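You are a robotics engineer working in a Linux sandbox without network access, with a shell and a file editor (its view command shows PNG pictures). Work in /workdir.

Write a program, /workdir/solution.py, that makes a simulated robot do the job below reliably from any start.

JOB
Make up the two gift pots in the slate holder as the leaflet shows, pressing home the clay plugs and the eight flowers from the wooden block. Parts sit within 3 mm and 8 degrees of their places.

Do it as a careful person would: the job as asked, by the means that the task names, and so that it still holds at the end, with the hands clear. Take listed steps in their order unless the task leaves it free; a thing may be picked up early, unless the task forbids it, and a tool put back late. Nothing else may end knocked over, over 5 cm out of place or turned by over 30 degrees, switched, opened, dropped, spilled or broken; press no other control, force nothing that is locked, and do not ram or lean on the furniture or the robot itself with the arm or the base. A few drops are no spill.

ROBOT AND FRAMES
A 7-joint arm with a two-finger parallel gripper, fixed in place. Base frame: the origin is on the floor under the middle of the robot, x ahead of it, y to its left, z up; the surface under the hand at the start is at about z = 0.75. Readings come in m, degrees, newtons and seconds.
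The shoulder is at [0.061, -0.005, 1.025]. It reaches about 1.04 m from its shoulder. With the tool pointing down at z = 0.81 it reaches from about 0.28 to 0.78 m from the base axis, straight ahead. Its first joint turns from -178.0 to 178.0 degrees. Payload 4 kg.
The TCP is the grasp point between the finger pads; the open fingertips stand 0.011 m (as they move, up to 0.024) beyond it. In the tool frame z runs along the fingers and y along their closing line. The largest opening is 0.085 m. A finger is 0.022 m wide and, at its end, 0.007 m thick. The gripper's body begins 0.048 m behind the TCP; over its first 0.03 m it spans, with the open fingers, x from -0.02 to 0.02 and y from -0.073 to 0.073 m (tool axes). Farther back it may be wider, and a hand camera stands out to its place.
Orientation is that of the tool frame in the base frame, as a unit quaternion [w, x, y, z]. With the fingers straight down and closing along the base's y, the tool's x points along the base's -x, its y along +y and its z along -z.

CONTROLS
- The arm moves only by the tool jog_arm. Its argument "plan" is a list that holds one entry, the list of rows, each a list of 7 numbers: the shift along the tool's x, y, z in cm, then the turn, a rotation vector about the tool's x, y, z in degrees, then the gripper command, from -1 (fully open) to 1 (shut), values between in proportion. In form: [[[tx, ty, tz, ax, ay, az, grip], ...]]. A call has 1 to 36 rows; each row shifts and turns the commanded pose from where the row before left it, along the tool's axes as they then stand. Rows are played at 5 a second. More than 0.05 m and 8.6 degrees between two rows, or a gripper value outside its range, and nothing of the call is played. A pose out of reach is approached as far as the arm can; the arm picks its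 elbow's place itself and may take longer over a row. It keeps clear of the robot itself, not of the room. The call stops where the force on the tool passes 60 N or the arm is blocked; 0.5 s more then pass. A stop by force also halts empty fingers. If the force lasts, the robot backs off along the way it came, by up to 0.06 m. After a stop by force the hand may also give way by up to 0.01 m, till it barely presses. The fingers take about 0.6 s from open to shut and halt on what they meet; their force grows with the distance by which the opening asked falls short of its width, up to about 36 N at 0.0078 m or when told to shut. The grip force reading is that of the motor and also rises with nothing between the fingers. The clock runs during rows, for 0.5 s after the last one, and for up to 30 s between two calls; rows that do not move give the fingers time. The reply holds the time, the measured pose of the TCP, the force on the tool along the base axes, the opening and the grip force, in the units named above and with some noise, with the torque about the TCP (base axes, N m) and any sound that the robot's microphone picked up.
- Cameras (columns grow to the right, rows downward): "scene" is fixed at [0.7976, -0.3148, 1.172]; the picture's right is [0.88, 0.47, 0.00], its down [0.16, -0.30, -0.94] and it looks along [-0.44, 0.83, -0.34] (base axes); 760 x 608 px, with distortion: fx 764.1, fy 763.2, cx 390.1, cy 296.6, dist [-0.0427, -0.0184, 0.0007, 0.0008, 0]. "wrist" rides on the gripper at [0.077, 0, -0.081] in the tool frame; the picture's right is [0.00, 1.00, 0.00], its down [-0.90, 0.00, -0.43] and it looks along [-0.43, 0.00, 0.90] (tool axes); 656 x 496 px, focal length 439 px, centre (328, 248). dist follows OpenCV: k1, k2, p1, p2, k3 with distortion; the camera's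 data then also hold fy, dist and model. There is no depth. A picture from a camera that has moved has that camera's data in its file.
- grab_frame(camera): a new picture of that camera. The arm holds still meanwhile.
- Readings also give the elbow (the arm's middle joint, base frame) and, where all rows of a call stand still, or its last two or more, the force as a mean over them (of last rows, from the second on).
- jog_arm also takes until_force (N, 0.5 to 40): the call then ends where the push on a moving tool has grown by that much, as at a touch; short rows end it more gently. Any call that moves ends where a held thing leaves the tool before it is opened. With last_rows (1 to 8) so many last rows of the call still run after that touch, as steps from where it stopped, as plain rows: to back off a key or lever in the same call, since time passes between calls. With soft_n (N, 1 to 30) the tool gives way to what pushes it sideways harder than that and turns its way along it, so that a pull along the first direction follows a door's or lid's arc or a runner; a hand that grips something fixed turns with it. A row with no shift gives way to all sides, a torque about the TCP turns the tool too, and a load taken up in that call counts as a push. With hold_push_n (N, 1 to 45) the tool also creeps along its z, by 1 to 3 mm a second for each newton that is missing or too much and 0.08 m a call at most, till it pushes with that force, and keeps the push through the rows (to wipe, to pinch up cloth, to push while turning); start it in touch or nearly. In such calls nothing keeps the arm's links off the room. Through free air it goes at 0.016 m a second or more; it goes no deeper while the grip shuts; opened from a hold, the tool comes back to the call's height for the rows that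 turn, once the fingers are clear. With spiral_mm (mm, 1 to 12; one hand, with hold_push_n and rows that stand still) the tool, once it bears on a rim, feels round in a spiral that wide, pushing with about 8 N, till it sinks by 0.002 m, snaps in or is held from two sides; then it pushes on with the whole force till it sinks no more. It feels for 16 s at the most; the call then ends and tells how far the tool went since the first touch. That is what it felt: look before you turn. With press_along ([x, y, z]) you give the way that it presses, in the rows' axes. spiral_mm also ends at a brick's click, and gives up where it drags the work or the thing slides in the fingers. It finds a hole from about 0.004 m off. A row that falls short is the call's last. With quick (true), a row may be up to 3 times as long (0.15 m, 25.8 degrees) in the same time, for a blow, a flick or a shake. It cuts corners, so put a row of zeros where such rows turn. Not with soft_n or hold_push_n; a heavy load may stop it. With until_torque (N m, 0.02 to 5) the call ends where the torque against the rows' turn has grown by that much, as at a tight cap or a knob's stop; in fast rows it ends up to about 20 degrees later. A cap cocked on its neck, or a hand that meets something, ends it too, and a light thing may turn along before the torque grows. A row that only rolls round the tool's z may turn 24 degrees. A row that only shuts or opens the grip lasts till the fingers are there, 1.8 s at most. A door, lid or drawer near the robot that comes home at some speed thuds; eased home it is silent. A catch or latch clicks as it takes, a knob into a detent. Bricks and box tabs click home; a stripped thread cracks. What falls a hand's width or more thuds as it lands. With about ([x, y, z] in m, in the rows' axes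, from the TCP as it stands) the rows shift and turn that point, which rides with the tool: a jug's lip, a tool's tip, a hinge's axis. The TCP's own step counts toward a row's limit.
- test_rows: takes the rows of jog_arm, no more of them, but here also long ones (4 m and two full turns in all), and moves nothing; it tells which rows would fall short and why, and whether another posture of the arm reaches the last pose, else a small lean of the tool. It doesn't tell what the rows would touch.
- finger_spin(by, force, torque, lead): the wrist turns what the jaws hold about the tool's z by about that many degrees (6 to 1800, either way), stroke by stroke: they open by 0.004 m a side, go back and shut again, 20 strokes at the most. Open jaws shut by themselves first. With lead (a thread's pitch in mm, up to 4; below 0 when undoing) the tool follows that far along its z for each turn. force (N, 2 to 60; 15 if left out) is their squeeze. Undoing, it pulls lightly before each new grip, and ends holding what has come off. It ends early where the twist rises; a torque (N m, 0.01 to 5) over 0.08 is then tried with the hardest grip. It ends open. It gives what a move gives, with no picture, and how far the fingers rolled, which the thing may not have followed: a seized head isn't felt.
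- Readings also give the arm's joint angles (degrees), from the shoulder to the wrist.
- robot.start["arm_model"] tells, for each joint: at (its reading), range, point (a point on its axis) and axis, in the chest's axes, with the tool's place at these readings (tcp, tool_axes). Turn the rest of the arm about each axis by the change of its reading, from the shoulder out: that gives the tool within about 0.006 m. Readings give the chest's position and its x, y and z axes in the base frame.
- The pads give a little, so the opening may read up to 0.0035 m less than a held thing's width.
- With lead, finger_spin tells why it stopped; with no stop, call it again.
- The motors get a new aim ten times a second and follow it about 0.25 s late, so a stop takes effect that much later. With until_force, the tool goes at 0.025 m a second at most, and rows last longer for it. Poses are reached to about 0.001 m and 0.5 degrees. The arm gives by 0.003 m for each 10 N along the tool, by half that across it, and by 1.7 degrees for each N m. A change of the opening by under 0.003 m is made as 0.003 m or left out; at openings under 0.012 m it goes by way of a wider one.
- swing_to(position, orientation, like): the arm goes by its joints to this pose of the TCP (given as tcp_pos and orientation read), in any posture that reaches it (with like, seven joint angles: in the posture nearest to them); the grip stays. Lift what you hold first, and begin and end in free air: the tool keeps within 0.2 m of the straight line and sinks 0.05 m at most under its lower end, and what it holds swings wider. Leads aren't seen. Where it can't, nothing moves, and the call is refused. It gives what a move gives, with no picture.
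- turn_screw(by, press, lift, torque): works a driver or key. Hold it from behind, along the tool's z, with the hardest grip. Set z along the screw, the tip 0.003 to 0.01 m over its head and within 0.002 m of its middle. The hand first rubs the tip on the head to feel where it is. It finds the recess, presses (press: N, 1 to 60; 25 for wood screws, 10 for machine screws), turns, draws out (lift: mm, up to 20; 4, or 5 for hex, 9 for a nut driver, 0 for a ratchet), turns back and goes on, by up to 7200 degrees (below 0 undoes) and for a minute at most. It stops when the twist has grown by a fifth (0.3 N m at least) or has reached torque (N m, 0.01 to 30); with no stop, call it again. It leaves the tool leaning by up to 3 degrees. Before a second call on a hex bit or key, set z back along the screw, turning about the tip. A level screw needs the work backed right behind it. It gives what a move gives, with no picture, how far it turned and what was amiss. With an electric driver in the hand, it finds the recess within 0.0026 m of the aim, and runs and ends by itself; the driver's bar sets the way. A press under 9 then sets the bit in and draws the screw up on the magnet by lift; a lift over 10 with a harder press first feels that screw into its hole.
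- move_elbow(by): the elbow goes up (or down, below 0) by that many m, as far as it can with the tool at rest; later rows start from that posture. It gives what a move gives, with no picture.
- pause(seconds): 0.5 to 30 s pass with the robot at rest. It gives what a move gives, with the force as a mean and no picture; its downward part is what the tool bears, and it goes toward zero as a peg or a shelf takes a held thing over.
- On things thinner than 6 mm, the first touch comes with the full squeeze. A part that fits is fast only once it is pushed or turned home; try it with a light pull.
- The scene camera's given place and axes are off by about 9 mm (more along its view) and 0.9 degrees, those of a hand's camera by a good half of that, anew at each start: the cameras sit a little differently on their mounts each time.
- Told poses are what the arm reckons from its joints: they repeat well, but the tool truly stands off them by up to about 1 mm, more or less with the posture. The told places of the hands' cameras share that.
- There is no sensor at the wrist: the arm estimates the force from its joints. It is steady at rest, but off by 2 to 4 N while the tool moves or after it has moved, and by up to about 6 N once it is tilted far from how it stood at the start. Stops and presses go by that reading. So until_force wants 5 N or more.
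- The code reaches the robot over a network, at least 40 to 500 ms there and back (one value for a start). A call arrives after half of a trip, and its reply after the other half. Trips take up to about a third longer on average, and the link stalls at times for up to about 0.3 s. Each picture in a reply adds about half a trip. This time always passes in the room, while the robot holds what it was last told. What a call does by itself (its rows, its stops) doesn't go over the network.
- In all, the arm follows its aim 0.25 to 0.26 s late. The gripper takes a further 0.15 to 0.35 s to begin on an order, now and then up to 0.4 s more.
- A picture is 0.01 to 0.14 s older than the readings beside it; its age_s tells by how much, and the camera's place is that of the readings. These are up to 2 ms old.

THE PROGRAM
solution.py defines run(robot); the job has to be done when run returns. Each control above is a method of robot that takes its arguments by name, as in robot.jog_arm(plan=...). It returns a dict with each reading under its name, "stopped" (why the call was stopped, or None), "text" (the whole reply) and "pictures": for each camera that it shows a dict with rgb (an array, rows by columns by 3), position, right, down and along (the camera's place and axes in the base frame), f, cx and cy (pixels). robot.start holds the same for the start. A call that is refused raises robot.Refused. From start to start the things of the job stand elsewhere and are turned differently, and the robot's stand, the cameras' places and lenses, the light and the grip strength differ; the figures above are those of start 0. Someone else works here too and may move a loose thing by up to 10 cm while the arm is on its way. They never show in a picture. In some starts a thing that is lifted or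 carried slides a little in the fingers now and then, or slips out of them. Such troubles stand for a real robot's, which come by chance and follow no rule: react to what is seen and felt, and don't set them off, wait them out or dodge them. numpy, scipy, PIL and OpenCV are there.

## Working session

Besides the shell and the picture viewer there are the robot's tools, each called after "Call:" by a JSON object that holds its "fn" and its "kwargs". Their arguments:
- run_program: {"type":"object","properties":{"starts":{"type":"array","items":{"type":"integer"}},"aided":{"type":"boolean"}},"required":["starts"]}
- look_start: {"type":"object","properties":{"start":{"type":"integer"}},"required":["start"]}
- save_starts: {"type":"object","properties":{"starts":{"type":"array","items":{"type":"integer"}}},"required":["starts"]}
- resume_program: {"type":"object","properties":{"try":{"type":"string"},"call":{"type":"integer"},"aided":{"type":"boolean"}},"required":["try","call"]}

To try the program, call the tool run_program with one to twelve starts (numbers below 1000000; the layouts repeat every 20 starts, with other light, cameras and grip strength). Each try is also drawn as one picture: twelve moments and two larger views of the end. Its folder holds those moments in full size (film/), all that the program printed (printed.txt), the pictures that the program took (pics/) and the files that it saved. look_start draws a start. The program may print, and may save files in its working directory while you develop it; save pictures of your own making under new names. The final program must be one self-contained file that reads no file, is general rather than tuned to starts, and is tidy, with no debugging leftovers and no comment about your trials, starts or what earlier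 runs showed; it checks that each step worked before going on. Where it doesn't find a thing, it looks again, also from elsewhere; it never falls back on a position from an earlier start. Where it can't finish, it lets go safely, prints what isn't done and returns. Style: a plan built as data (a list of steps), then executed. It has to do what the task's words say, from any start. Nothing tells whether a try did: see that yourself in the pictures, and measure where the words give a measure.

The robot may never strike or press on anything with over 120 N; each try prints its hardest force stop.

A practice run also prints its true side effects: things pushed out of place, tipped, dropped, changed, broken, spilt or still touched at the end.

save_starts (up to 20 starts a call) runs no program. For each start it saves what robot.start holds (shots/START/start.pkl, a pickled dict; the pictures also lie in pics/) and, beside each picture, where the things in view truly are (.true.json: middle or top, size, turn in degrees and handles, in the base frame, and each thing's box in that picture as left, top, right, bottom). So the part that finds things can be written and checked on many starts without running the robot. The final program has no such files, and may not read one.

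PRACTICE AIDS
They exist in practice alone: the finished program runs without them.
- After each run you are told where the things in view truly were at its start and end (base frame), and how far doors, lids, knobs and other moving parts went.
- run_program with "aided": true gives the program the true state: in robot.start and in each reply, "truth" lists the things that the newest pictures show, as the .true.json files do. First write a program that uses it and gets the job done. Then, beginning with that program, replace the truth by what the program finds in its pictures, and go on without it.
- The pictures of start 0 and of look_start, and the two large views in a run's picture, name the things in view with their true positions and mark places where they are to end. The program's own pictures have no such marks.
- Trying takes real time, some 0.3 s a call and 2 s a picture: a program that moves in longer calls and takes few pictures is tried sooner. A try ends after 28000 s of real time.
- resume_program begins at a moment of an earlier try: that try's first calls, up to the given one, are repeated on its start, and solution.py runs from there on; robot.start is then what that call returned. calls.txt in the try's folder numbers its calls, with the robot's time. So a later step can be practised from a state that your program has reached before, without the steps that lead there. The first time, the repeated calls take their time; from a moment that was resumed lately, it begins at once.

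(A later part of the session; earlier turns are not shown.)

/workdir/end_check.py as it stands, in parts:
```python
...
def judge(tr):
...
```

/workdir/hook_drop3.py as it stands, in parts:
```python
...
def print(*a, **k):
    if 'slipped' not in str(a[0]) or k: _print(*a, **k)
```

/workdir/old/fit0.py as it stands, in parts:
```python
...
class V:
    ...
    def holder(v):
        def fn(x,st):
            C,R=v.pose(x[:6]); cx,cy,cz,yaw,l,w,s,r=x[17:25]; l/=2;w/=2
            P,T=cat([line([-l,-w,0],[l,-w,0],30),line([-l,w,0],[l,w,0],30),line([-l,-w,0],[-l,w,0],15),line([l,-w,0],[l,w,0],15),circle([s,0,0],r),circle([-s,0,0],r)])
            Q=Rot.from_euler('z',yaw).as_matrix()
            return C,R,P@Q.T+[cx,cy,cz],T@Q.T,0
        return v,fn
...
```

Call:
{"fn": "run_program", "kwargs": {"starts": [173,174,175,176,177,178,179,180,181,182]}}

```text
start 173: the program ran to its end; ended at 548 s after 302 calls; force stops 0; side effects: none; picture: runs/070_start173/film.png
truly, at the start (base frame, m): slate pot holder middle [0.382, 0.053, 0.774], turned -75.0 degrees; white gift pot middle [0.457, 0.391, 0.786], turned 165.0 degrees; blue gift pot middle [0.32, 0.383, 0.786], turned -167.0 degrees; green clay plug middle [0.477, 0.253, 0.788], turned 180.0 degrees; wired bunny tail middle [0.4, -0.117, 0.801], turned -90.0 degrees; wired bunny tail middle [0.45, -0.178, 0.801], turned -90.0 degrees; wired bunny tail middle [0.5, -0.118, 0.801], turned -90.0 degrees; wired cotton boll middle [0.549, -0.178, 0.815], turned -90.0 degrees; brown clay plug middle [0.597, 0.164, 0.788], turned 132.0 degrees; wired statice sprig middle [0.4, -0.177, 0.798], turned -90.0 degrees; wired statice sprig middle [0.45, -0.118, 0.798], turned -90.0 degrees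; wired statice sprig middle [0.5, -0.178, 0.798], turned -90.0 degrees; wired straw flower middle [0.549, -0.118, 0.814], turned -90.0 degrees; grey project board middle [0.476, 0.103, 0.754], turned -90.0 degrees; gift pot pair leaflet middle [0.765, 0.05, 0.883], turned -90.0 degrees; flower block middle [0.475, -0.147, 0.771], turned -90.0 degrees
truly, at the end (base frame, m): slate pot holder middle [0.382, 0.053, 0.774], turned -75.0 degrees; white gift pot middle [0.368, 0.103, 0.796], turned 134.0 degrees; blue gift pot middle [0.396, 0.003, 0.796], turned 133.0 degrees; green clay plug middle [0.368, 0.103, 0.802], turned 165.0 degrees; wired bunny tail middle [0.371, 0.118, 0.854], turned -167.0 degrees; wired bunny tail middle [0.378, 0.093, 0.854], turned -58.0 degrees; wired bunny tail middle [0.353, 0.1, 0.854], turned -88.0 degrees; wired cotton boll middle [0.368, 0.103, 0.869], turned 1.0 degrees; brown clay plug middle [0.396, 0.003, 0.802], turned 166.0 degrees; wired statice sprig middle [0.382, -0.001, 0.851], turned -76.0 degrees; wired statice sprig middle [0.4, 0.018, 0.851], turned -177.0 degrees; wired statice sprig middle [0.407, -0.007, 0.851], turned -61.0 degrees; wired straw flower middle [0.396, 0.003, 0.868], turned -59.0 degrees; grey project board middle [0.476, 0.103, 0.754], turned -90.0 degrees; flower block middle [0.475, -0.147, 0.771], turned -91.0 degrees; gift pot pair leaflet middle [0.765, 0.05, 0.883], turned -90.0 degrees
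Both gift pots are made up.

start 174: the program ran to its end; ended at 620 s after 314 calls; force stops 0; side effects: none; picture: runs/070_start174/film.png
truly, at the start (base frame, m): slate pot holder middle [0.495, 0.302, 0.774], turned -115.0 degrees; white gift pot middle [0.348, 0.34, 0.786], turned -102.0 degrees; blue gift pot middle [0.332, 0.676, 0.786], turned -70.0 degrees; green clay plug middle [0.112, 0.488, 0.788], turned -142.0 degrees; wired bunny tail middle [0.538, 0.166, 0.801], turned -43.0 degrees; wired bunny tail middle [0.616, 0.162, 0.801], turned -43.0 degrees; wired bunny tail middle [0.607, 0.239, 0.801], turned -43.0 degrees; wired cotton boll middle [0.683, 0.234, 0.815], turned -43.0 degrees; brown clay plug middle [0.161, 0.559, 0.788], turned -9.0 degrees; wired statice sprig middle [0.582, 0.125, 0.798], turned -43.0 degrees; wired statice sprig middle [0.572, 0.203, 0.798], turned -43.0 degrees; wired statice sprig middle [0.65, 0.198, 0.798], turned -43.0 degrees; wired straw flower middle [0.64, 0.275, 0.814], turned -43.0 degrees; flower block middle [0.611, 0.2, 0.771], turned -43.0 degrees; grey project board middle [0.429, 0.372, 0.754], turned -43.0 degrees
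truly, at the end (base frame, m): slate pot holder middle [0.495, 0.302, 0.774], turned -115.0 degrees; white gift pot middle [0.517, 0.349, 0.796], turned -114.0 degrees; blue gift pot middle [0.472, 0.255, 0.796], turned -95.0 degrees; green clay plug middle [0.517, 0.349, 0.802], turned 124.0 degrees; wired bunny tail middle [0.518, 0.334, 0.854], turned 36.0 degrees; wired bunny tail middle [0.503, 0.356, 0.854], turned -36.0 degrees; wired bunny tail middle [0.529, 0.358, 0.854], turned -54.0 degrees; wired cotton boll middle [0.517, 0.349, 0.869], turned -24.0 degrees; brown clay plug middle [0.472, 0.255, 0.802], turned 5.0 degrees; wired statice sprig middle [0.459, 0.261, 0.851], turned 65.0 degrees; wired statice sprig middle [0.485, 0.264, 0.851], turned -36.0 degrees; wired statice sprig middle [0.474, 0.24, 0.851], turned -51.0 degrees; wired straw flower middle [0.472, 0.255, 0.868], turned -36.0 degrees; flower block middle [0.611, 0.2, 0.771], turned -43.0 degrees; grey project board middle [0.429, 0.372, 0.754], turned -43.0 degrees; gift pot pair leaflet middle [0.647, 0.576, 0.883], turned -45.0 degrees
Both gift pots are made up.

start 175: the program ran to its end; ended at 762 s after 336 calls; force stops 0; side effects: none; picture: runs/070_start175/film.png
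truly, at the start (base frame, m): slate pot holder middle [0.454, -0.075, 0.774], turned -151.0 degrees; white gift pot middle [0.526, 0.393, 0.776], turned 111.0 degrees; blue gift pot middle [0.334, 0.171, 0.786], turned 172.0 degrees; green clay plug middle [0.432, 0.081, 0.788], turned -178.0 degrees; wired bunny tail middle [0.39, -0.231, 0.801], turned -90.0 degrees; wired bunny tail middle [0.44, -0.291, 0.801], turned -90.0 degrees; wired bunny tail middle [0.49, -0.231, 0.801], turned -90.0 degrees; wired cotton boll middle [0.539, -0.29, 0.815], turned -90.0 degrees; brown clay plug middle [0.612, 0.145, 0.788], turned 178.0 degrees; wired statice sprig middle [0.39, -0.291, 0.798], turned -90.0 degrees; wired statice sprig middle [0.44, -0.23, 0.798], turned -90.0 degrees; wired statice sprig middle [0.49, -0.29, 0.798], turned -90.0 degrees; wired straw flower middle [0.539, -0.23, 0.814], turned -90.0 degrees; grey project board middle [0.465, -0.01, 0.754], turned -90.0 degrees; gift pot pair leaflet middle [0.757, -0.043, 0.883], turned -91.0 degrees; flower block middle [0.465, -0.26, 0.771], turned -90.0 degrees
truly, at the end (base frame, m): slate pot holder middle [0.454, -0.075, 0.774], turned -151.0 degrees; white gift pot middle [0.5, -0.049, 0.796], turned -24.0 degrees; blue gift pot middle [0.409, -0.099, 0.796], turned 126.0 degrees; green clay plug middle [0.5, -0.049, 0.802], turned -151.0 degrees; wired bunny tail middle [0.493, -0.036, 0.854], turned 57.0 degrees; wired bunny tail middle [0.515, -0.049, 0.854], turned -64.0 degrees; wired bunny tail middle [0.492, -0.062, 0.854], turned -33.0 degrees; wired cotton boll middle [0.5, -0.049, 0.869], turned -62.0 degrees; brown clay plug middle [0.409, -0.099, 0.802], turned -150.0 degrees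; wired statice sprig middle [0.401, -0.112, 0.851], turned -15.0 degrees; wired statice sprig middle [0.401, -0.086, 0.851], turned 56.0 degrees; wired statice sprig middle [0.424, -0.099, 0.851], turned -86.0 degrees; wired straw flower middle [0.409, -0.099, 0.868], turned -79.0 degrees; grey project board middle [0.465, -0.01, 0.754], turned -90.0 degrees; flower block middle [0.465, -0.26, 0.771], turned -90.0 degrees; gift pot pair leaflet middle [0.757, -0.043, 0.883], turned -91.0 degrees
Both gift pots are made up.

start 176: the program ran to its end; ended at 568 s after 327 calls; force stops 0; side effects: none; picture: runs/070_start176/film.png
truly, at the start (base frame, m): slate pot holder middle [0.313, 0.464, 0.774], turned -42.0 degrees; white gift pot middle [0.308, 0.616, 0.786], turned -47.0 degrees; blue gift pot middle [0.062, 0.703, 0.786], turned -88.0 degrees; green clay plug middle [0.266, 0.375, 0.788], turned -137.0 degrees; wired bunny tail middle [0.4, 0.231, 0.801], turned -42.0 degrees; wired bunny tail middle [0.478, 0.228, 0.801], turned -42.0 degrees; wired bunny tail middle [0.467, 0.305, 0.801], turned -42.0 degrees; wired cotton boll middle [0.545, 0.301, 0.815], turned -42.0 degrees; brown clay plug middle [0.126, 0.45, 0.788], turned -96.0 degrees; wired statice sprig middle [0.444, 0.191, 0.798], turned -42.0 degrees; wired statice sprig middle [0.433, 0.268, 0.798], turned -42.0 degrees; wired statice sprig middle [0.511, 0.265, 0.798], turned -42.0 degrees; wired straw flower middle [0.498, 0.342, 0.814], turned -42.0 degrees; grey project board middle [0.286, 0.434, 0.754], turned -42.0 degrees; flower block middle [0.472, 0.266, 0.771], turned -42.0 degrees
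truly, at the end (base frame, m): slate pot holder middle [0.313, 0.464, 0.774], turned -42.0 degrees; white gift pot middle [0.275, 0.5, 0.796], turned -52.0 degrees; blue gift pot middle [0.352, 0.43, 0.796], turned -116.0 degrees; green clay plug middle [0.275, 0.5, 0.802], turned -163.0 degrees; wired bunny tail middle [0.29, 0.497, 0.854], turned -101.0 degrees; wired bunny tail middle [0.265, 0.489, 0.854], turned 42.0 degrees; wired bunny tail middle [0.271, 0.515, 0.854], turned 7.0 degrees; wired cotton boll middle [0.275, 0.5, 0.869], turned 4.0 degrees; brown clay plug middle [0.352, 0.43, 0.802], turned -163.0 degrees; wired statice sprig middle [0.347, 0.444, 0.851], turned 18.0 degrees; wired statice sprig middle [0.366, 0.426, 0.851], turned -100.0 degrees; wired statice sprig middle [0.342, 0.419, 0.851], turned -12.0 degrees; wired straw flower middle [0.352, 0.43, 0.868], turned 5.0 degrees; grey project board middle [0.287, 0.434, 0.754], turned -42.0 degrees; gift pot pair leaflet middle [0.554, 0.594, 0.883], turned -44.0 degrees; flower block middle [0.471, 0.266, 0.771], turned -42.0 degrees
white pot into the left socket: something is in the way to the white pot
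Both gift pots are made up.

start 177: the program ran to its end; ended at 822 s after 430 calls; force stops 0; side effects: none; picture: runs/070_start177/film.png
truly, at the start (base frame, m): slate pot holder middle [0.19, 0.515, 0.774], turned 31.0 degrees; white gift pot middle [0.324, 0.632, 0.786], turned 96.0 degrees; blue gift pot middle [0.22, 0.749, 0.786], turned 36.0 degrees; green clay plug middle [0.213, 0.362, 0.788], turned -126.0 degrees; wired bunny tail middle [0.39, 0.3, 0.801], turned -43.0 degrees; wired bunny tail middle [0.468, 0.296, 0.801], turned -43.0 degrees; wired bunny tail middle [0.458, 0.373, 0.801], turned -43.0 degrees; wired cotton boll middle [0.535, 0.368, 0.815], turned -43.0 degrees; brown clay plug middle [-0.018, 0.69, 0.788], turned 19.0 degrees; wired statice sprig middle [0.434, 0.259, 0.798], turned -43.0 degrees; wired statice sprig middle [0.424, 0.337, 0.798], turned -43.0 degrees; wired statice sprig middle [0.502, 0.332, 0.798], turned -43.0 degrees; wired straw flower middle [0.491, 0.409, 0.814], turned -43.0 degrees; flower block middle [0.463, 0.334, 0.771], turned -43.0 degrees
truly, at the end (base frame, m): slate pot holder middle [0.19, 0.515, 0.774], turned 31.0 degrees; white gift pot middle [0.145, 0.49, 0.796], turned 127.0 degrees; blue gift pot middle [0.236, 0.542, 0.796], turned 38.0 degrees; green clay plug middle [0.145, 0.49, 0.802], turned -89.0 degrees; wired bunny tail middle [0.153, 0.503, 0.854], turned -88.0 degrees; wired bunny tail middle [0.153, 0.477, 0.854], turned -38.0 degrees; wired bunny tail middle [0.13, 0.49, 0.854], turned 63.0 degrees; wired cotton boll middle [0.145, 0.49, 0.869], turned 4.0 degrees; brown clay plug middle [0.236, 0.542, 0.802], turned 31.0 degrees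; wired statice sprig middle [0.221, 0.542, 0.851], turned -97.0 degrees; wired statice sprig middle [0.244, 0.555, 0.851], turned 79.0 degrees; wired statice sprig middle [0.244, 0.529, 0.851], turned -12.0 degrees; wired straw flower middle [0.236, 0.542, 0.868], turned -12.0 degrees; grey project board middle [0.279, 0.504, 0.754], turned -43.0 degrees; gift pot pair leaflet middle [0.541, 0.682, 0.883], turned -45.0 degrees; flower block middle [0.463, 0.334, 0.771], turned -43.0 degrees
bunny tail into the green plug, front: the bunny tail slipped out of the fingers
bunny tail into the green plug, front: the bunny tail slipped out of the fingers
Both gift pots are made up.

start 178: the program ran to its end; ended at 574 s after 324 calls; force stops 0; side effects: none; picture: runs/070_start178/film.png
truly, at the start (base frame, m): slate pot holder middle [0.237, 0.515, 0.774], turned -122.0 degrees; white gift pot middle [0.006, 0.483, 0.786], turned -145.0 degrees; blue gift pot middle [0.165, 0.667, 0.786], turned -50.0 degrees; green clay plug middle [0.397, 0.526, 0.788], turned -104.0 degrees; wired bunny tail middle [0.39, 0.243, 0.801], turned -41.0 degrees; wired bunny tail middle [0.468, 0.241, 0.801], turned -41.0 degrees; wired bunny tail middle [0.456, 0.319, 0.801], turned -41.0 degrees; wired cotton boll middle [0.532, 0.316, 0.815], turned -41.0 degrees; brown clay plug middle [0.248, 0.372, 0.788], turned 17.0 degrees; wired statice sprig middle [0.435, 0.204, 0.798], turned -41.0 degrees; wired statice sprig middle [0.423, 0.281, 0.798], turned -41.0 degrees; wired statice sprig middle [0.501, 0.279, 0.798], turned -41.0 degrees; wired straw flower middle [0.486, 0.356, 0.814], turned -41.0 degrees; grey project board middle [0.273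, 0.444, 0.754], turned -41.0 degrees
truly, at the end (base frame, m): slate pot holder middle [0.237, 0.516, 0.774], turned -122.0 degrees; white gift pot middle [0.264, 0.56, 0.796], turned -162.0 degrees; blue gift pot middle [0.209, 0.47, 0.796], turned -68.0 degrees; green clay plug middle [0.264, 0.56, 0.802], turned -122.0 degrees; wired bunny tail middle [0.278, 0.568, 0.854], turned -87.0 degrees; wired bunny tail middle [0.264, 0.545, 0.854], turned 17.0 degrees; wired bunny tail middle [0.252, 0.568, 0.854], turned 51.0 degrees; wired cotton boll middle [0.264, 0.56, 0.869], turned 3.0 degrees; brown clay plug middle [0.209, 0.47, 0.802], turned -3.0 degrees; wired statice sprig middle [0.197, 0.479, 0.851], turned 49.0 degrees; wired statice sprig middle [0.223, 0.477, 0.851], turned -86.0 degrees; wired statice sprig middle [0.209, 0.455, 0.851], turned 2.0 degrees; wired straw flower middle [0.209, 0.47, 0.868], turned 46.0 degrees; grey project board middle [0.273, 0.444, 0.754], turned -41.0 degrees; gift pot pair leaflet middle [0.505, 0.647, 0.883], turned -45.0 degrees; flower block middle [0.461, 0.28, 0.771], turned -41.0 degrees
Both gift pots are made up.

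start 179: the program ran to its end; ended at 578 s after 311 calls; force stops 0; side effects: none; picture: runs/070_start179/film.png
truly, at the start (base frame, m): slate pot holder middle [0.469, 0.04, 0.774], turned 81.0 degrees; white gift pot middle [0.453, 0.346, 0.786], turned 99.0 degrees; blue gift pot middle [0.35, 0.031, 0.786], turned -106.0 degrees; green clay plug middle [0.342, 0.12, 0.788], turned -136.0 degrees; wired bunny tail middle [0.395, -0.206, 0.801], turned -86.0 degrees; wired bunny tail middle [0.449, -0.263, 0.801], turned -86.0 degrees; wired bunny tail middle [0.495, -0.2, 0.801], turned -86.0 degrees; wired cotton boll middle [0.548, -0.256, 0.815], turned -86.0 degrees; brown clay plug middle [0.298, 0.266, 0.788], turned 165.0 degrees; wired statice sprig middle [0.399, -0.266, 0.798], turned -86.0 degrees; wired statice sprig middle [0.445, -0.203, 0.798], turned -86.0 degrees; wired statice sprig middle [0.499, -0.259, 0.798], turned -86.0 degrees; wired straw flower middle [0.544, -0.196, 0.814], turned -86.0 degrees; grey project board middle [0.456, 0.019, 0.754], turned -86.0 degrees; gift pot pair leaflet middle [0.762, -0.06, 0.883], turned -90.0 degrees
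truly, at the end (base frame, m): slate pot holder middle [0.469, 0.04, 0.774], turned 81.0 degrees; white gift pot middle [0.462, -0.011, 0.796], turned 61.0 degrees; blue gift pot middle [0.477, 0.092, 0.796], turned -85.0 degrees; green clay plug middle [0.462, -0.011, 0.802], turned -159.0 degrees; wired bunny tail middle [0.477, -0.014, 0.854], turned 24.0 degrees; wired bunny tail middle [0.452, -0.023, 0.854], turned -67.0 degrees; wired bunny tail middle [0.456, 0.002, 0.854], turned -156.0 degrees; wired cotton boll middle [0.462, -0.011, 0.869], turned 11.0 degrees; brown clay plug middle [0.477, 0.092, 0.802], turned -160.0 degrees; wired statice sprig middle [0.467, 0.08, 0.851], turned -20.0 degrees; wired statice sprig middle [0.472, 0.106, 0.851], turned -127.0 degrees; wired statice sprig middle [0.492, 0.089, 0.851], turned -53.0 degrees; wired straw flower middle [0.477, 0.092, 0.868], turned -52.0 degrees; grey project board middle [0.456, 0.019, 0.754], turned -86.0 degrees; gift pot pair leaflet middle [0.762, -0.06, 0.883], turned -90.0 degrees; flower block middle [0.472, -0.231, 0.771], turned -86.0 degrees
Both gift pots are made up.

start 180: the program ran to its end; ended at 646 s after 367 calls; force stops 0; side effects: none; picture: runs/070_start180/film.png
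truly, at the start (base frame, m): slate pot holder middle [0.554, 0.44, 0.774], turned -6.0 degrees; white gift pot middle [0.123, 0.634, 0.776], turned -173.0 degrees; blue gift pot middle [0.254, 0.657, 0.786], turned 122.0 degrees; green clay plug middle [0.288, 0.454, 0.788], turned -130.0 degrees; wired bunny tail middle [0.569, 0.208, 0.801], turned -44.0 degrees; wired bunny tail middle [0.647, 0.203, 0.801], turned -44.0 degrees; wired bunny tail middle [0.638, 0.28, 0.801], turned -44.0 degrees; wired cotton boll middle [0.715, 0.275, 0.815], turned -43.0 degrees; brown clay plug middle [0.305, 0.754, 0.788], turned 83.0 degrees; wired statice sprig middle [0.613, 0.167, 0.798], turned -44.0 degrees; wired statice sprig middle [0.604, 0.244, 0.798], turned -44.0 degrees; wired statice sprig middle [0.681, 0.239, 0.798], turned -44.0 degrees; wired straw flower middle [0.671, 0.316, 0.814], turned -44.0 degrees; flower block middle [0.642, 0.242, 0.771], turned -44.0 degrees
truly, at the end (base frame, m): slate pot holder middle [0.554, 0.44, 0.774], turned -6.0 degrees; white gift pot middle [0.502, 0.446, 0.796], turned 49.0 degrees; blue gift pot middle [0.606, 0.435, 0.796], turned 100.0 degrees; green clay plug middle [0.502, 0.446, 0.802], turned -126.0 degrees; wired bunny tail middle [0.516, 0.452, 0.854], turned -88.0 degrees; wired bunny tail middle [0.501, 0.431, 0.854], turned 13.0 degrees; wired bunny tail middle [0.49, 0.455, 0.854], turned 47.0 degrees; wired cotton boll middle [0.502, 0.446, 0.869], turned -20.0 degrees; brown clay plug middle [0.606, 0.435, 0.802], turned -7.0 degrees; wired statice sprig middle [0.62, 0.44, 0.851], turned -68.0 degrees; wired statice sprig middle [0.605, 0.42, 0.851], turned 60.0 degrees; wired statice sprig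 middle [0.594, 0.444, 0.851], turned -24.0 degrees; wired straw flower middle [0.606, 0.435, 0.868], turned -35.0 degrees; gift pot pair leaflet middle [0.682, 0.611, 0.883], turned -45.0 degrees; grey project board middle [0.461, 0.414, 0.754], turned -44.0 degrees; flower block middle [0.642, 0.242, 0.771], turned -44.0 degrees
Both gift pots are made up.

start 181: the program ran to its end; ended at 714 s after 352 calls; force stops 0; side effects: none; picture: runs/070_start181/film.png
truly, at the start (base frame, m): slate pot holder middle [0.316, 0.362, 0.774], turned -89.0 degrees; white gift pot middle [0.008, 0.662, 0.776], turned -158.0 degrees; blue gift pot middle [0.245, 0.734, 0.786], turned 124.0 degrees; green clay plug middle [0.382, 0.614, 0.788], turned 64.0 degrees; wired bunny tail middle [0.458, 0.255, 0.801], turned -43.0 degrees; wired bunny tail middle [0.536, 0.25, 0.801], turned -43.0 degrees; wired bunny tail middle [0.527, 0.328, 0.801], turned -43.0 degrees; wired cotton boll middle [0.603, 0.322, 0.815], turned -43.0 degrees; brown clay plug middle [0.165, 0.684, 0.788], turned 134.0 degrees; wired statice sprig middle [0.502, 0.214, 0.798], turned -44.0 degrees; wired statice sprig middle [0.493, 0.291, 0.798], turned -44.0 degrees; wired statice sprig middle [0.571, 0.286, 0.798], turned -44.0 degrees; wired straw flower middle [0.56, 0.364, 0.814], turned -44.0 degrees; grey project board middle [0.35, 0.461, 0.754], turned -43.0 degrees; flower block middle [0.531, 0.289, 0.771], turned -43.0 degrees; gift pot pair leaflet middle [0.576, 0.647, 0.883], turned -45.0 degrees
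truly, at the end (base frame, m): slate pot holder middle [0.316, 0.362, 0.774], turned -89.0 degrees; white gift pot middle [0.315, 0.414, 0.796], turned 113.0 degrees; blue gift pot middle [0.318, 0.31, 0.796], turned 96.0 degrees; green clay plug middle [0.315, 0.414, 0.802], turned 31.0 degrees; wired bunny tail middle [0.323, 0.401, 0.854], turned 61.0 degrees; wired bunny tail middle [0.3, 0.414, 0.854], turned -10.0 degrees; wired bunny tail middle [0.323, 0.427, 0.854], turned -41.0 degrees; wired cotton boll middle [0.315, 0.414, 0.869], turned -11.0 degrees; brown clay plug middle [0.318, 0.31, 0.802], turned 152.0 degrees; wired statice sprig middle [0.303, 0.31, 0.851], turned -99.0 degrees; wired statice sprig middle [0.325, 0.324, 0.851], turned -10.0 degrees; wired statice sprig middle [0.326, 0.298, 0.851], turned -24.0 degrees; wired straw flower middle [0.318, 0.31, 0.868], turned -27.0 degrees; grey project board middle [0.35, 0.461, 0.754], turned -43.0 degrees; flower block middle [0.531, 0.289, 0.771], turned -43.0 degrees
Both gift pots are made up.

start 182: the program ran to its end; ended at 1132 s after 590 calls; force stops 0; side effects: none; picture: runs/070_start182/film.png
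truly, at the start (base frame, m): slate pot holder middle [0.415, 0.547, 0.774], turned -43.0 degrees; white gift pot middle [0.031, 0.554, 0.786], turned -166.0 degrees; blue gift pot middle [0.257, 0.421, 0.786], turned 134.0 degrees; green clay plug middle [0.106, 0.675, 0.788], turned -94.0 degrees; wired bunny tail middle [0.455, 0.242, 0.801], turned -42.0 degrees; wired bunny tail middle [0.534, 0.239, 0.801], turned -42.0 degrees; wired bunny tail middle [0.523, 0.316, 0.801], turned -42.0 degrees; wired cotton boll middle [0.6, 0.312, 0.815], turned -42.0 degrees; brown clay plug middle [0.182, 0.569, 0.788], turned 80.0 degrees; wired statice sprig middle [0.5, 0.202, 0.798], turned -42.0 degrees; wired statice sprig middle [0.489, 0.279, 0.798], turned -42.0 degrees; wired statice sprig middle [0.567, 0.276, 0.798], turned -42.0 degrees; wired straw flower middle [0.555, 0.352, 0.814], turned -42.0 degrees
truly, at the end (base frame, m): slate pot holder middle [0.416, 0.547, 0.774], turned -43.0 degrees; white gift pot middle [0.379, 0.582, 0.796], turned 164.0 degrees; blue gift pot middle [0.454, 0.509, 0.796], turned 119.0 degrees; green clay plug middle [0.379, 0.582, 0.802], turned -165.0 degrees; wired bunny tail middle [0.394, 0.579, 0.854], turned 142.0 degrees; wired bunny tail middle [0.369, 0.572, 0.854], turned -11.0 degrees; wired bunny tail middle [0.376, 0.597, 0.854], turned 8.0 degrees; wired cotton boll middle [0.379, 0.582, 0.869], turned 16.0 degrees; brown clay plug middle [0.454, 0.509, 0.802], turned 76.0 degrees; wired statice sprig middle [0.45, 0.524, 0.851], turned 17.0 degrees; wired statice sprig middle [0.468, 0.506, 0.851], turned -101.0 degrees; wired statice sprig middle [0.443, 0.499, 0.851], turned -13.0 degrees; wired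 straw flower middle [0.454, 0.509, 0.868], turned -126.0 degrees; gift pot pair leaflet middle [0.6, 0.614, 0.883], turned -45.0 degrees; grey project board middle [0.343, 0.445, 0.754], turned -42.0 degrees; flower block middle [0.527, 0.277, 0.771], turned -42.0 degrees
bunny tail into the green plug, back right: the bunny tail slipped out of the fingers
bunny tail into the green plug, back right: the bunny tail stood askew in its hole
straw flower into the brown plug, middle: the straw flower slipped out of the fingers
Both gift pots are made up.
```

```bash
cd /workdir && ls runs/070_start182 && cat end_check.py
```

```text
calls.txt
film
film.png
pics
printed.txt
solution.py
import sys,glob,pickle,numpy as np
def load(d):
    L=[]
    with open(d+'/views.pkl','rb') as f:
        while True:
            try: L.append(pickle.load(f))
            except EOFError: break
    return L
def judge(tr):
    H=[t for t in tr if t['name'].startswith('slate')]
    if not H: return 'no holder'
    H=H[0]; a=np.radians(H['yaw']); R=np.array([[np.cos(a),np.sin(a),0],[-np.sin(a),np.cos(a),0],[0,0,1]])
    outer=[15*np.array([np.cos(b),np.sin(b)]) for b in np.radians([-90,30,150])]
    want={'white':[(-52,0,796)],'blue':[(52,0,796)],'green':[(-52,0,802)],'brown':[(52,0,802)],
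      'wired bunny':[(-52+x,y,854) for x,y in outer],'wired statice':[(52+x,y,851) for x,y in outer],'wired cotton':[(-52,0,869)],'wired straw':[(52,0,868)]}
    out=[]
    for k,ps in want.items():
        got=[(R@(np.subtract(t['centre'],[*H['centre'][:2],0])*1000),t) for t in tr if t['name'].startswith(k)]
        for p in ps:
            if not got: out.append(k+' unseen'); continue
            q,t=min(got,key=lambda g:np.linalg.norm(g[0]-p)); e=q-p
            s='%s %.1f'%(k.split()[-1][:3],np.hypot(*e[:2]))
            if abs(e[2])>0.5: s+=' Z%+.0f'%e[2]
            if t.get('tilt',0)>0: s+=' T%d'%t['tilt']
            if k in('green','brown'): s+=' %+d°'%((t['yaw']-H['yaw']+60)%120-60)
            out.append(s)
    return ' | '.join(out)
if __name__=='__main__':
  for d in sorted(sum([glob.glob(f'runs/{a}_*') for a in sys.argv[1:]],[])):
    print(d[5:],judge(load(d)[-1][3]))
```

View /workdir/runs/070_start182/film.png

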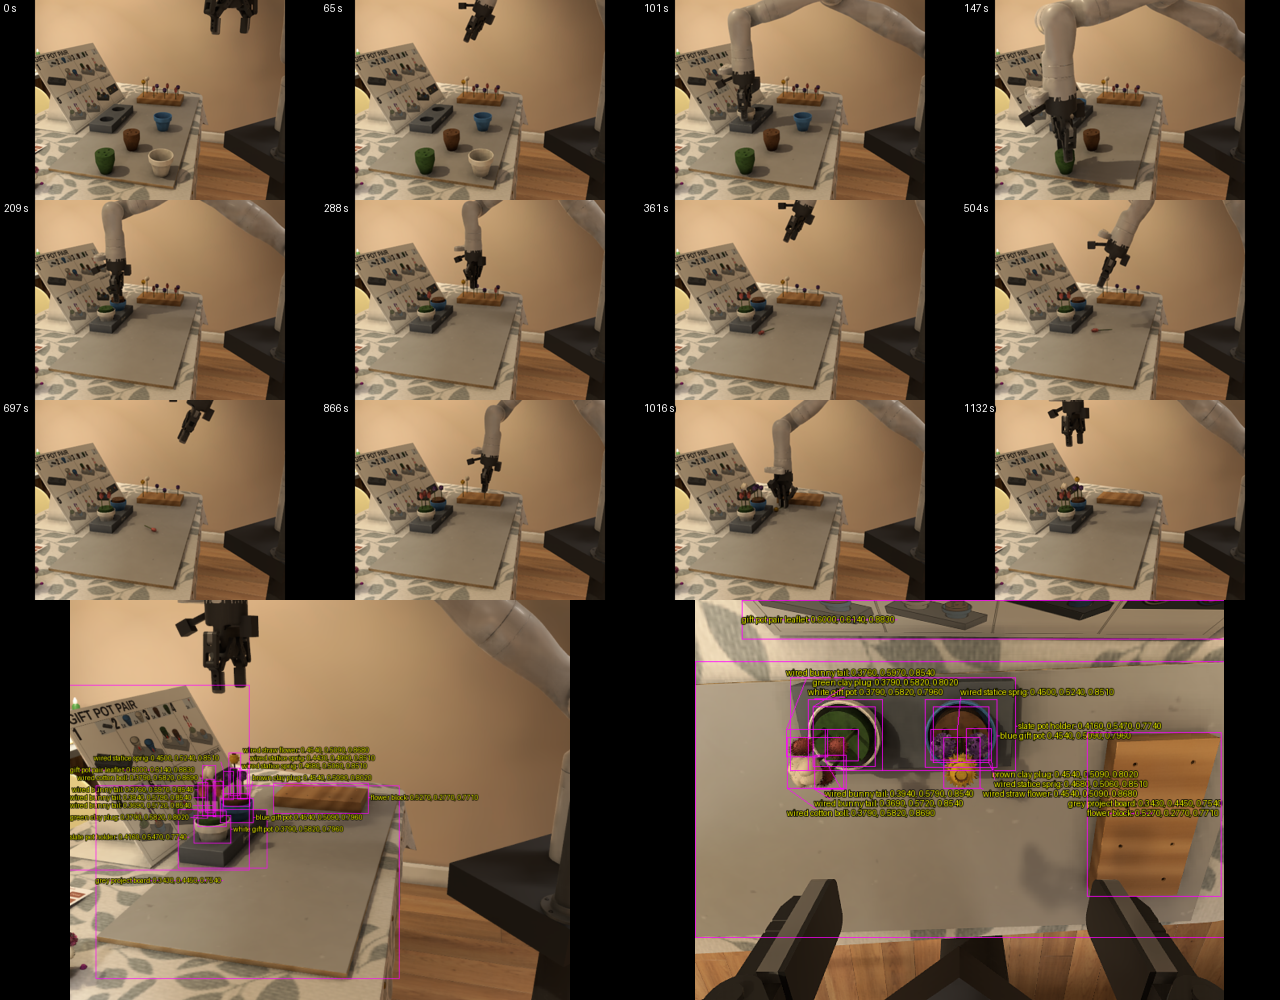

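```bash
cd /workdir && cat > by_numbers.py <<'EOF'
"""Judge end states typed in from run_program replies.
line: start holder(x y yaw) white(x y z) blue green(x y z yaw) 3 bunny cotton brown(x y z yaw) 3 statice straw, in mm"""
import sys, numpy as np
from end_check import judge
names=['slate','white','blue','green']+['wired bunny']*3+['wired cotton','brown']+['wired statice']*3+['wired straw']
for l in open(sys.argv[1]):
    if not l.strip(): continue
    s,rest=l.split(':'); tr=[]
    for n,f in zip(names,rest.split(',')):
        v=list(map(float,f.split()))
        tr.append(dict(name=n,centre=np.array(v[:3])/1000,yaw=v[3] if len(v)>3 else 0))
    print(s,judge(tr))
EOF
cat > ends070.txt <<'EOF'
173: 382 53 774 -75, 368 103 796, 396 3 796, 368 103 802 165, 371 118 854, 378 93 854, 353 100 854, 368 103 869, 396 3 802 166, 382 -1 851, 400 18 851, 407 -7 851, 396 3 868
174: 495 302 774 -115, 517 349 796, 472 255 796, 517 349 802 124, 518 334 854, 503 356 854, 529 358 854, 517 349 869, 472 255 802 5, 459 261 851, 485 264 851, 474 240 851, 472 255 868
175: 454 -75 774 -151, 500 -49 796, 409 -99 796, 500 -49 802 -151, 493 -36 854, 515 -49 854, 492 -62 854, 500 -49 869, 409 -99 802 -150, 401 -112 851, 401 -86 851, 424 -99 851, 409 -99 868
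176: 313 464 774 -42, 275 500 796, 352 430 796, 275 500 802 -163, 290 497 854, 265 489 854, 271 515 854, 275 500 869, 352 430 802 -163, 347 444 851, 366 426 851, 342 419 851, 352 430 868
177: 190 515 774 31, 145 490 796, 236 542 796, 145 490 802 -89, 153 503 854, 153 477 854, 130 490 854, 145 490 869, 236 542 802 31, 221 542 851, 244 555 851, 244 529 851, 236 542 868
178: 237 516 774 -122, 264 560 796, 209 470 796, 264 560 802 -122, 278 568 854, 264 545 854, 252 568 854, 264 560 869, 209 470 802 -3, 197 479 851, 223 477 851, 209 455 851, 209 470 868
179: 469 40 774 81, 462 -11 796, 477 92 796, 462 -11 802 -159, 477 -14 854, 452 -23 854, 456 2 854, 462 -11 869, 477 92 802 -160, 467 80 851, 472 106 851, 492 89 851, 477 92 868
180: 554 440 774 -6, 502 446 796, 606 435 796, 502 446 802 -126, 516 452 854, 501 431 854, 490 455 854, 502 446 869, 606 435 802 -7, 620 440 851, 605 420 851, 594 444 851, 606 435 868
181: 316 362 774 -89, 315 414 796, 318 310 796, 315 414 802 31, 323 401 854, 300 414 854, 323 427 854, 315 414 869, 318 310 802 152, 303 310 851, 325 324 851, 326 298 851, 318 310 868
182: 416 547 774 -43, 379 582 796, 454 509 796, 379 582 802 -165, 394 579 854, 369 572 854, 376 597 854, 379 582 869, 454 509 802 76, 450 524 851, 468 506 851, 443 499 851, 454 509 868
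EOF
python3 by_numbers.py ends070.txt; cp solution.py old/final_b.py; grep -h -i -E "thud|sound" runs/070_start177/calls.txt runs/070_start182/calls.txt | head
```

```text
173 whi 0.6 | blu 0.6 | gre 0.6 +0° | bro 0.6 +1° | bun 1.2 | bun 1.2 | bun 1.5 | sta 1.0 | sta 1.3 | sta 1.0 | cot 0.6 | str 0.6
174 whi 0.1 | blu 1.0 | gre 0.1 -1° | bro 1.0 +0° | bun 0.7 | bun 0.3 | bun 0.4 | sta 0.5 | sta 0.3 | sta 0.6 | cot 0.1 | str 1.0
175 whi 0.9 | blu 1.3 | gre 0.9 +0° | bro 1.3 +1° | bun 1.0 | bun 0.7 | bun 1.2 | sta 1.1 | sta 1.1 | sta 1.5 | cot 0.9 | str 1.3
176 whi 1.4 | blu 0.9 | gre 1.4 -1° | bro 0.9 -1° | bun 1.5 | bun 1.6 | bun 2.3 | sta 1.0 | sta 0.3 | sta 0.5 | cot 1.4 | str 0.9
177 whi 1.8 | blu 1.4 | gre 1.8 +0° | bro 1.4 +0° | bun 1.6 | bun 1.7 | bun 2.1 | sta 1.7 | sta 2.2 | sta 1.5 | cot 1.8 | str 1.4
178 whi 0.6 | blu 2.0 | gre 0.6 +0° | bro 2.0 -1° | bun 0.2 | bun 0.1 | bun 0.9 | sta 0.9 | sta 1.9 | sta 2.0 | cot 0.6 | str 2.0
179 whi 1.2 | blu 0.7 | gre 1.2 +0° | bro 0.7 -1° | bun 1.4 | bun 0.8 | bun 0.6 | sta 0.1 | sta 0.7 | sta 0.8 | cot 1.2 | str 0.7
180 whi 0.6 | blu 0.5 | gre 0.6 +0° | bro 0.5 -1° | bun 0.6 | bun 0.5 | bun 0.8 | sta 0.9 | sta 0.9 | sta 0.7 | cot 0.6 | str 0.5
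181 whi 0.1 | blu 1.1 | gre 0.1 +0° | bro 1.1 +1° | bun 0.3 | bun 0.2 | bun 0.6 | sta 1.1 | sta 1.6 | sta 1.2 | cot 0.1 | str 1.1
182 whi 1.1 | blu 2.5 | gre 1.1 -2° | bro 2.5 -1° | bun 1.4 | bun 1.4 | bun 2.4 | sta 1.8 | sta 2.3 | sta 1.9 | cot 1.1 | str 2.5
```

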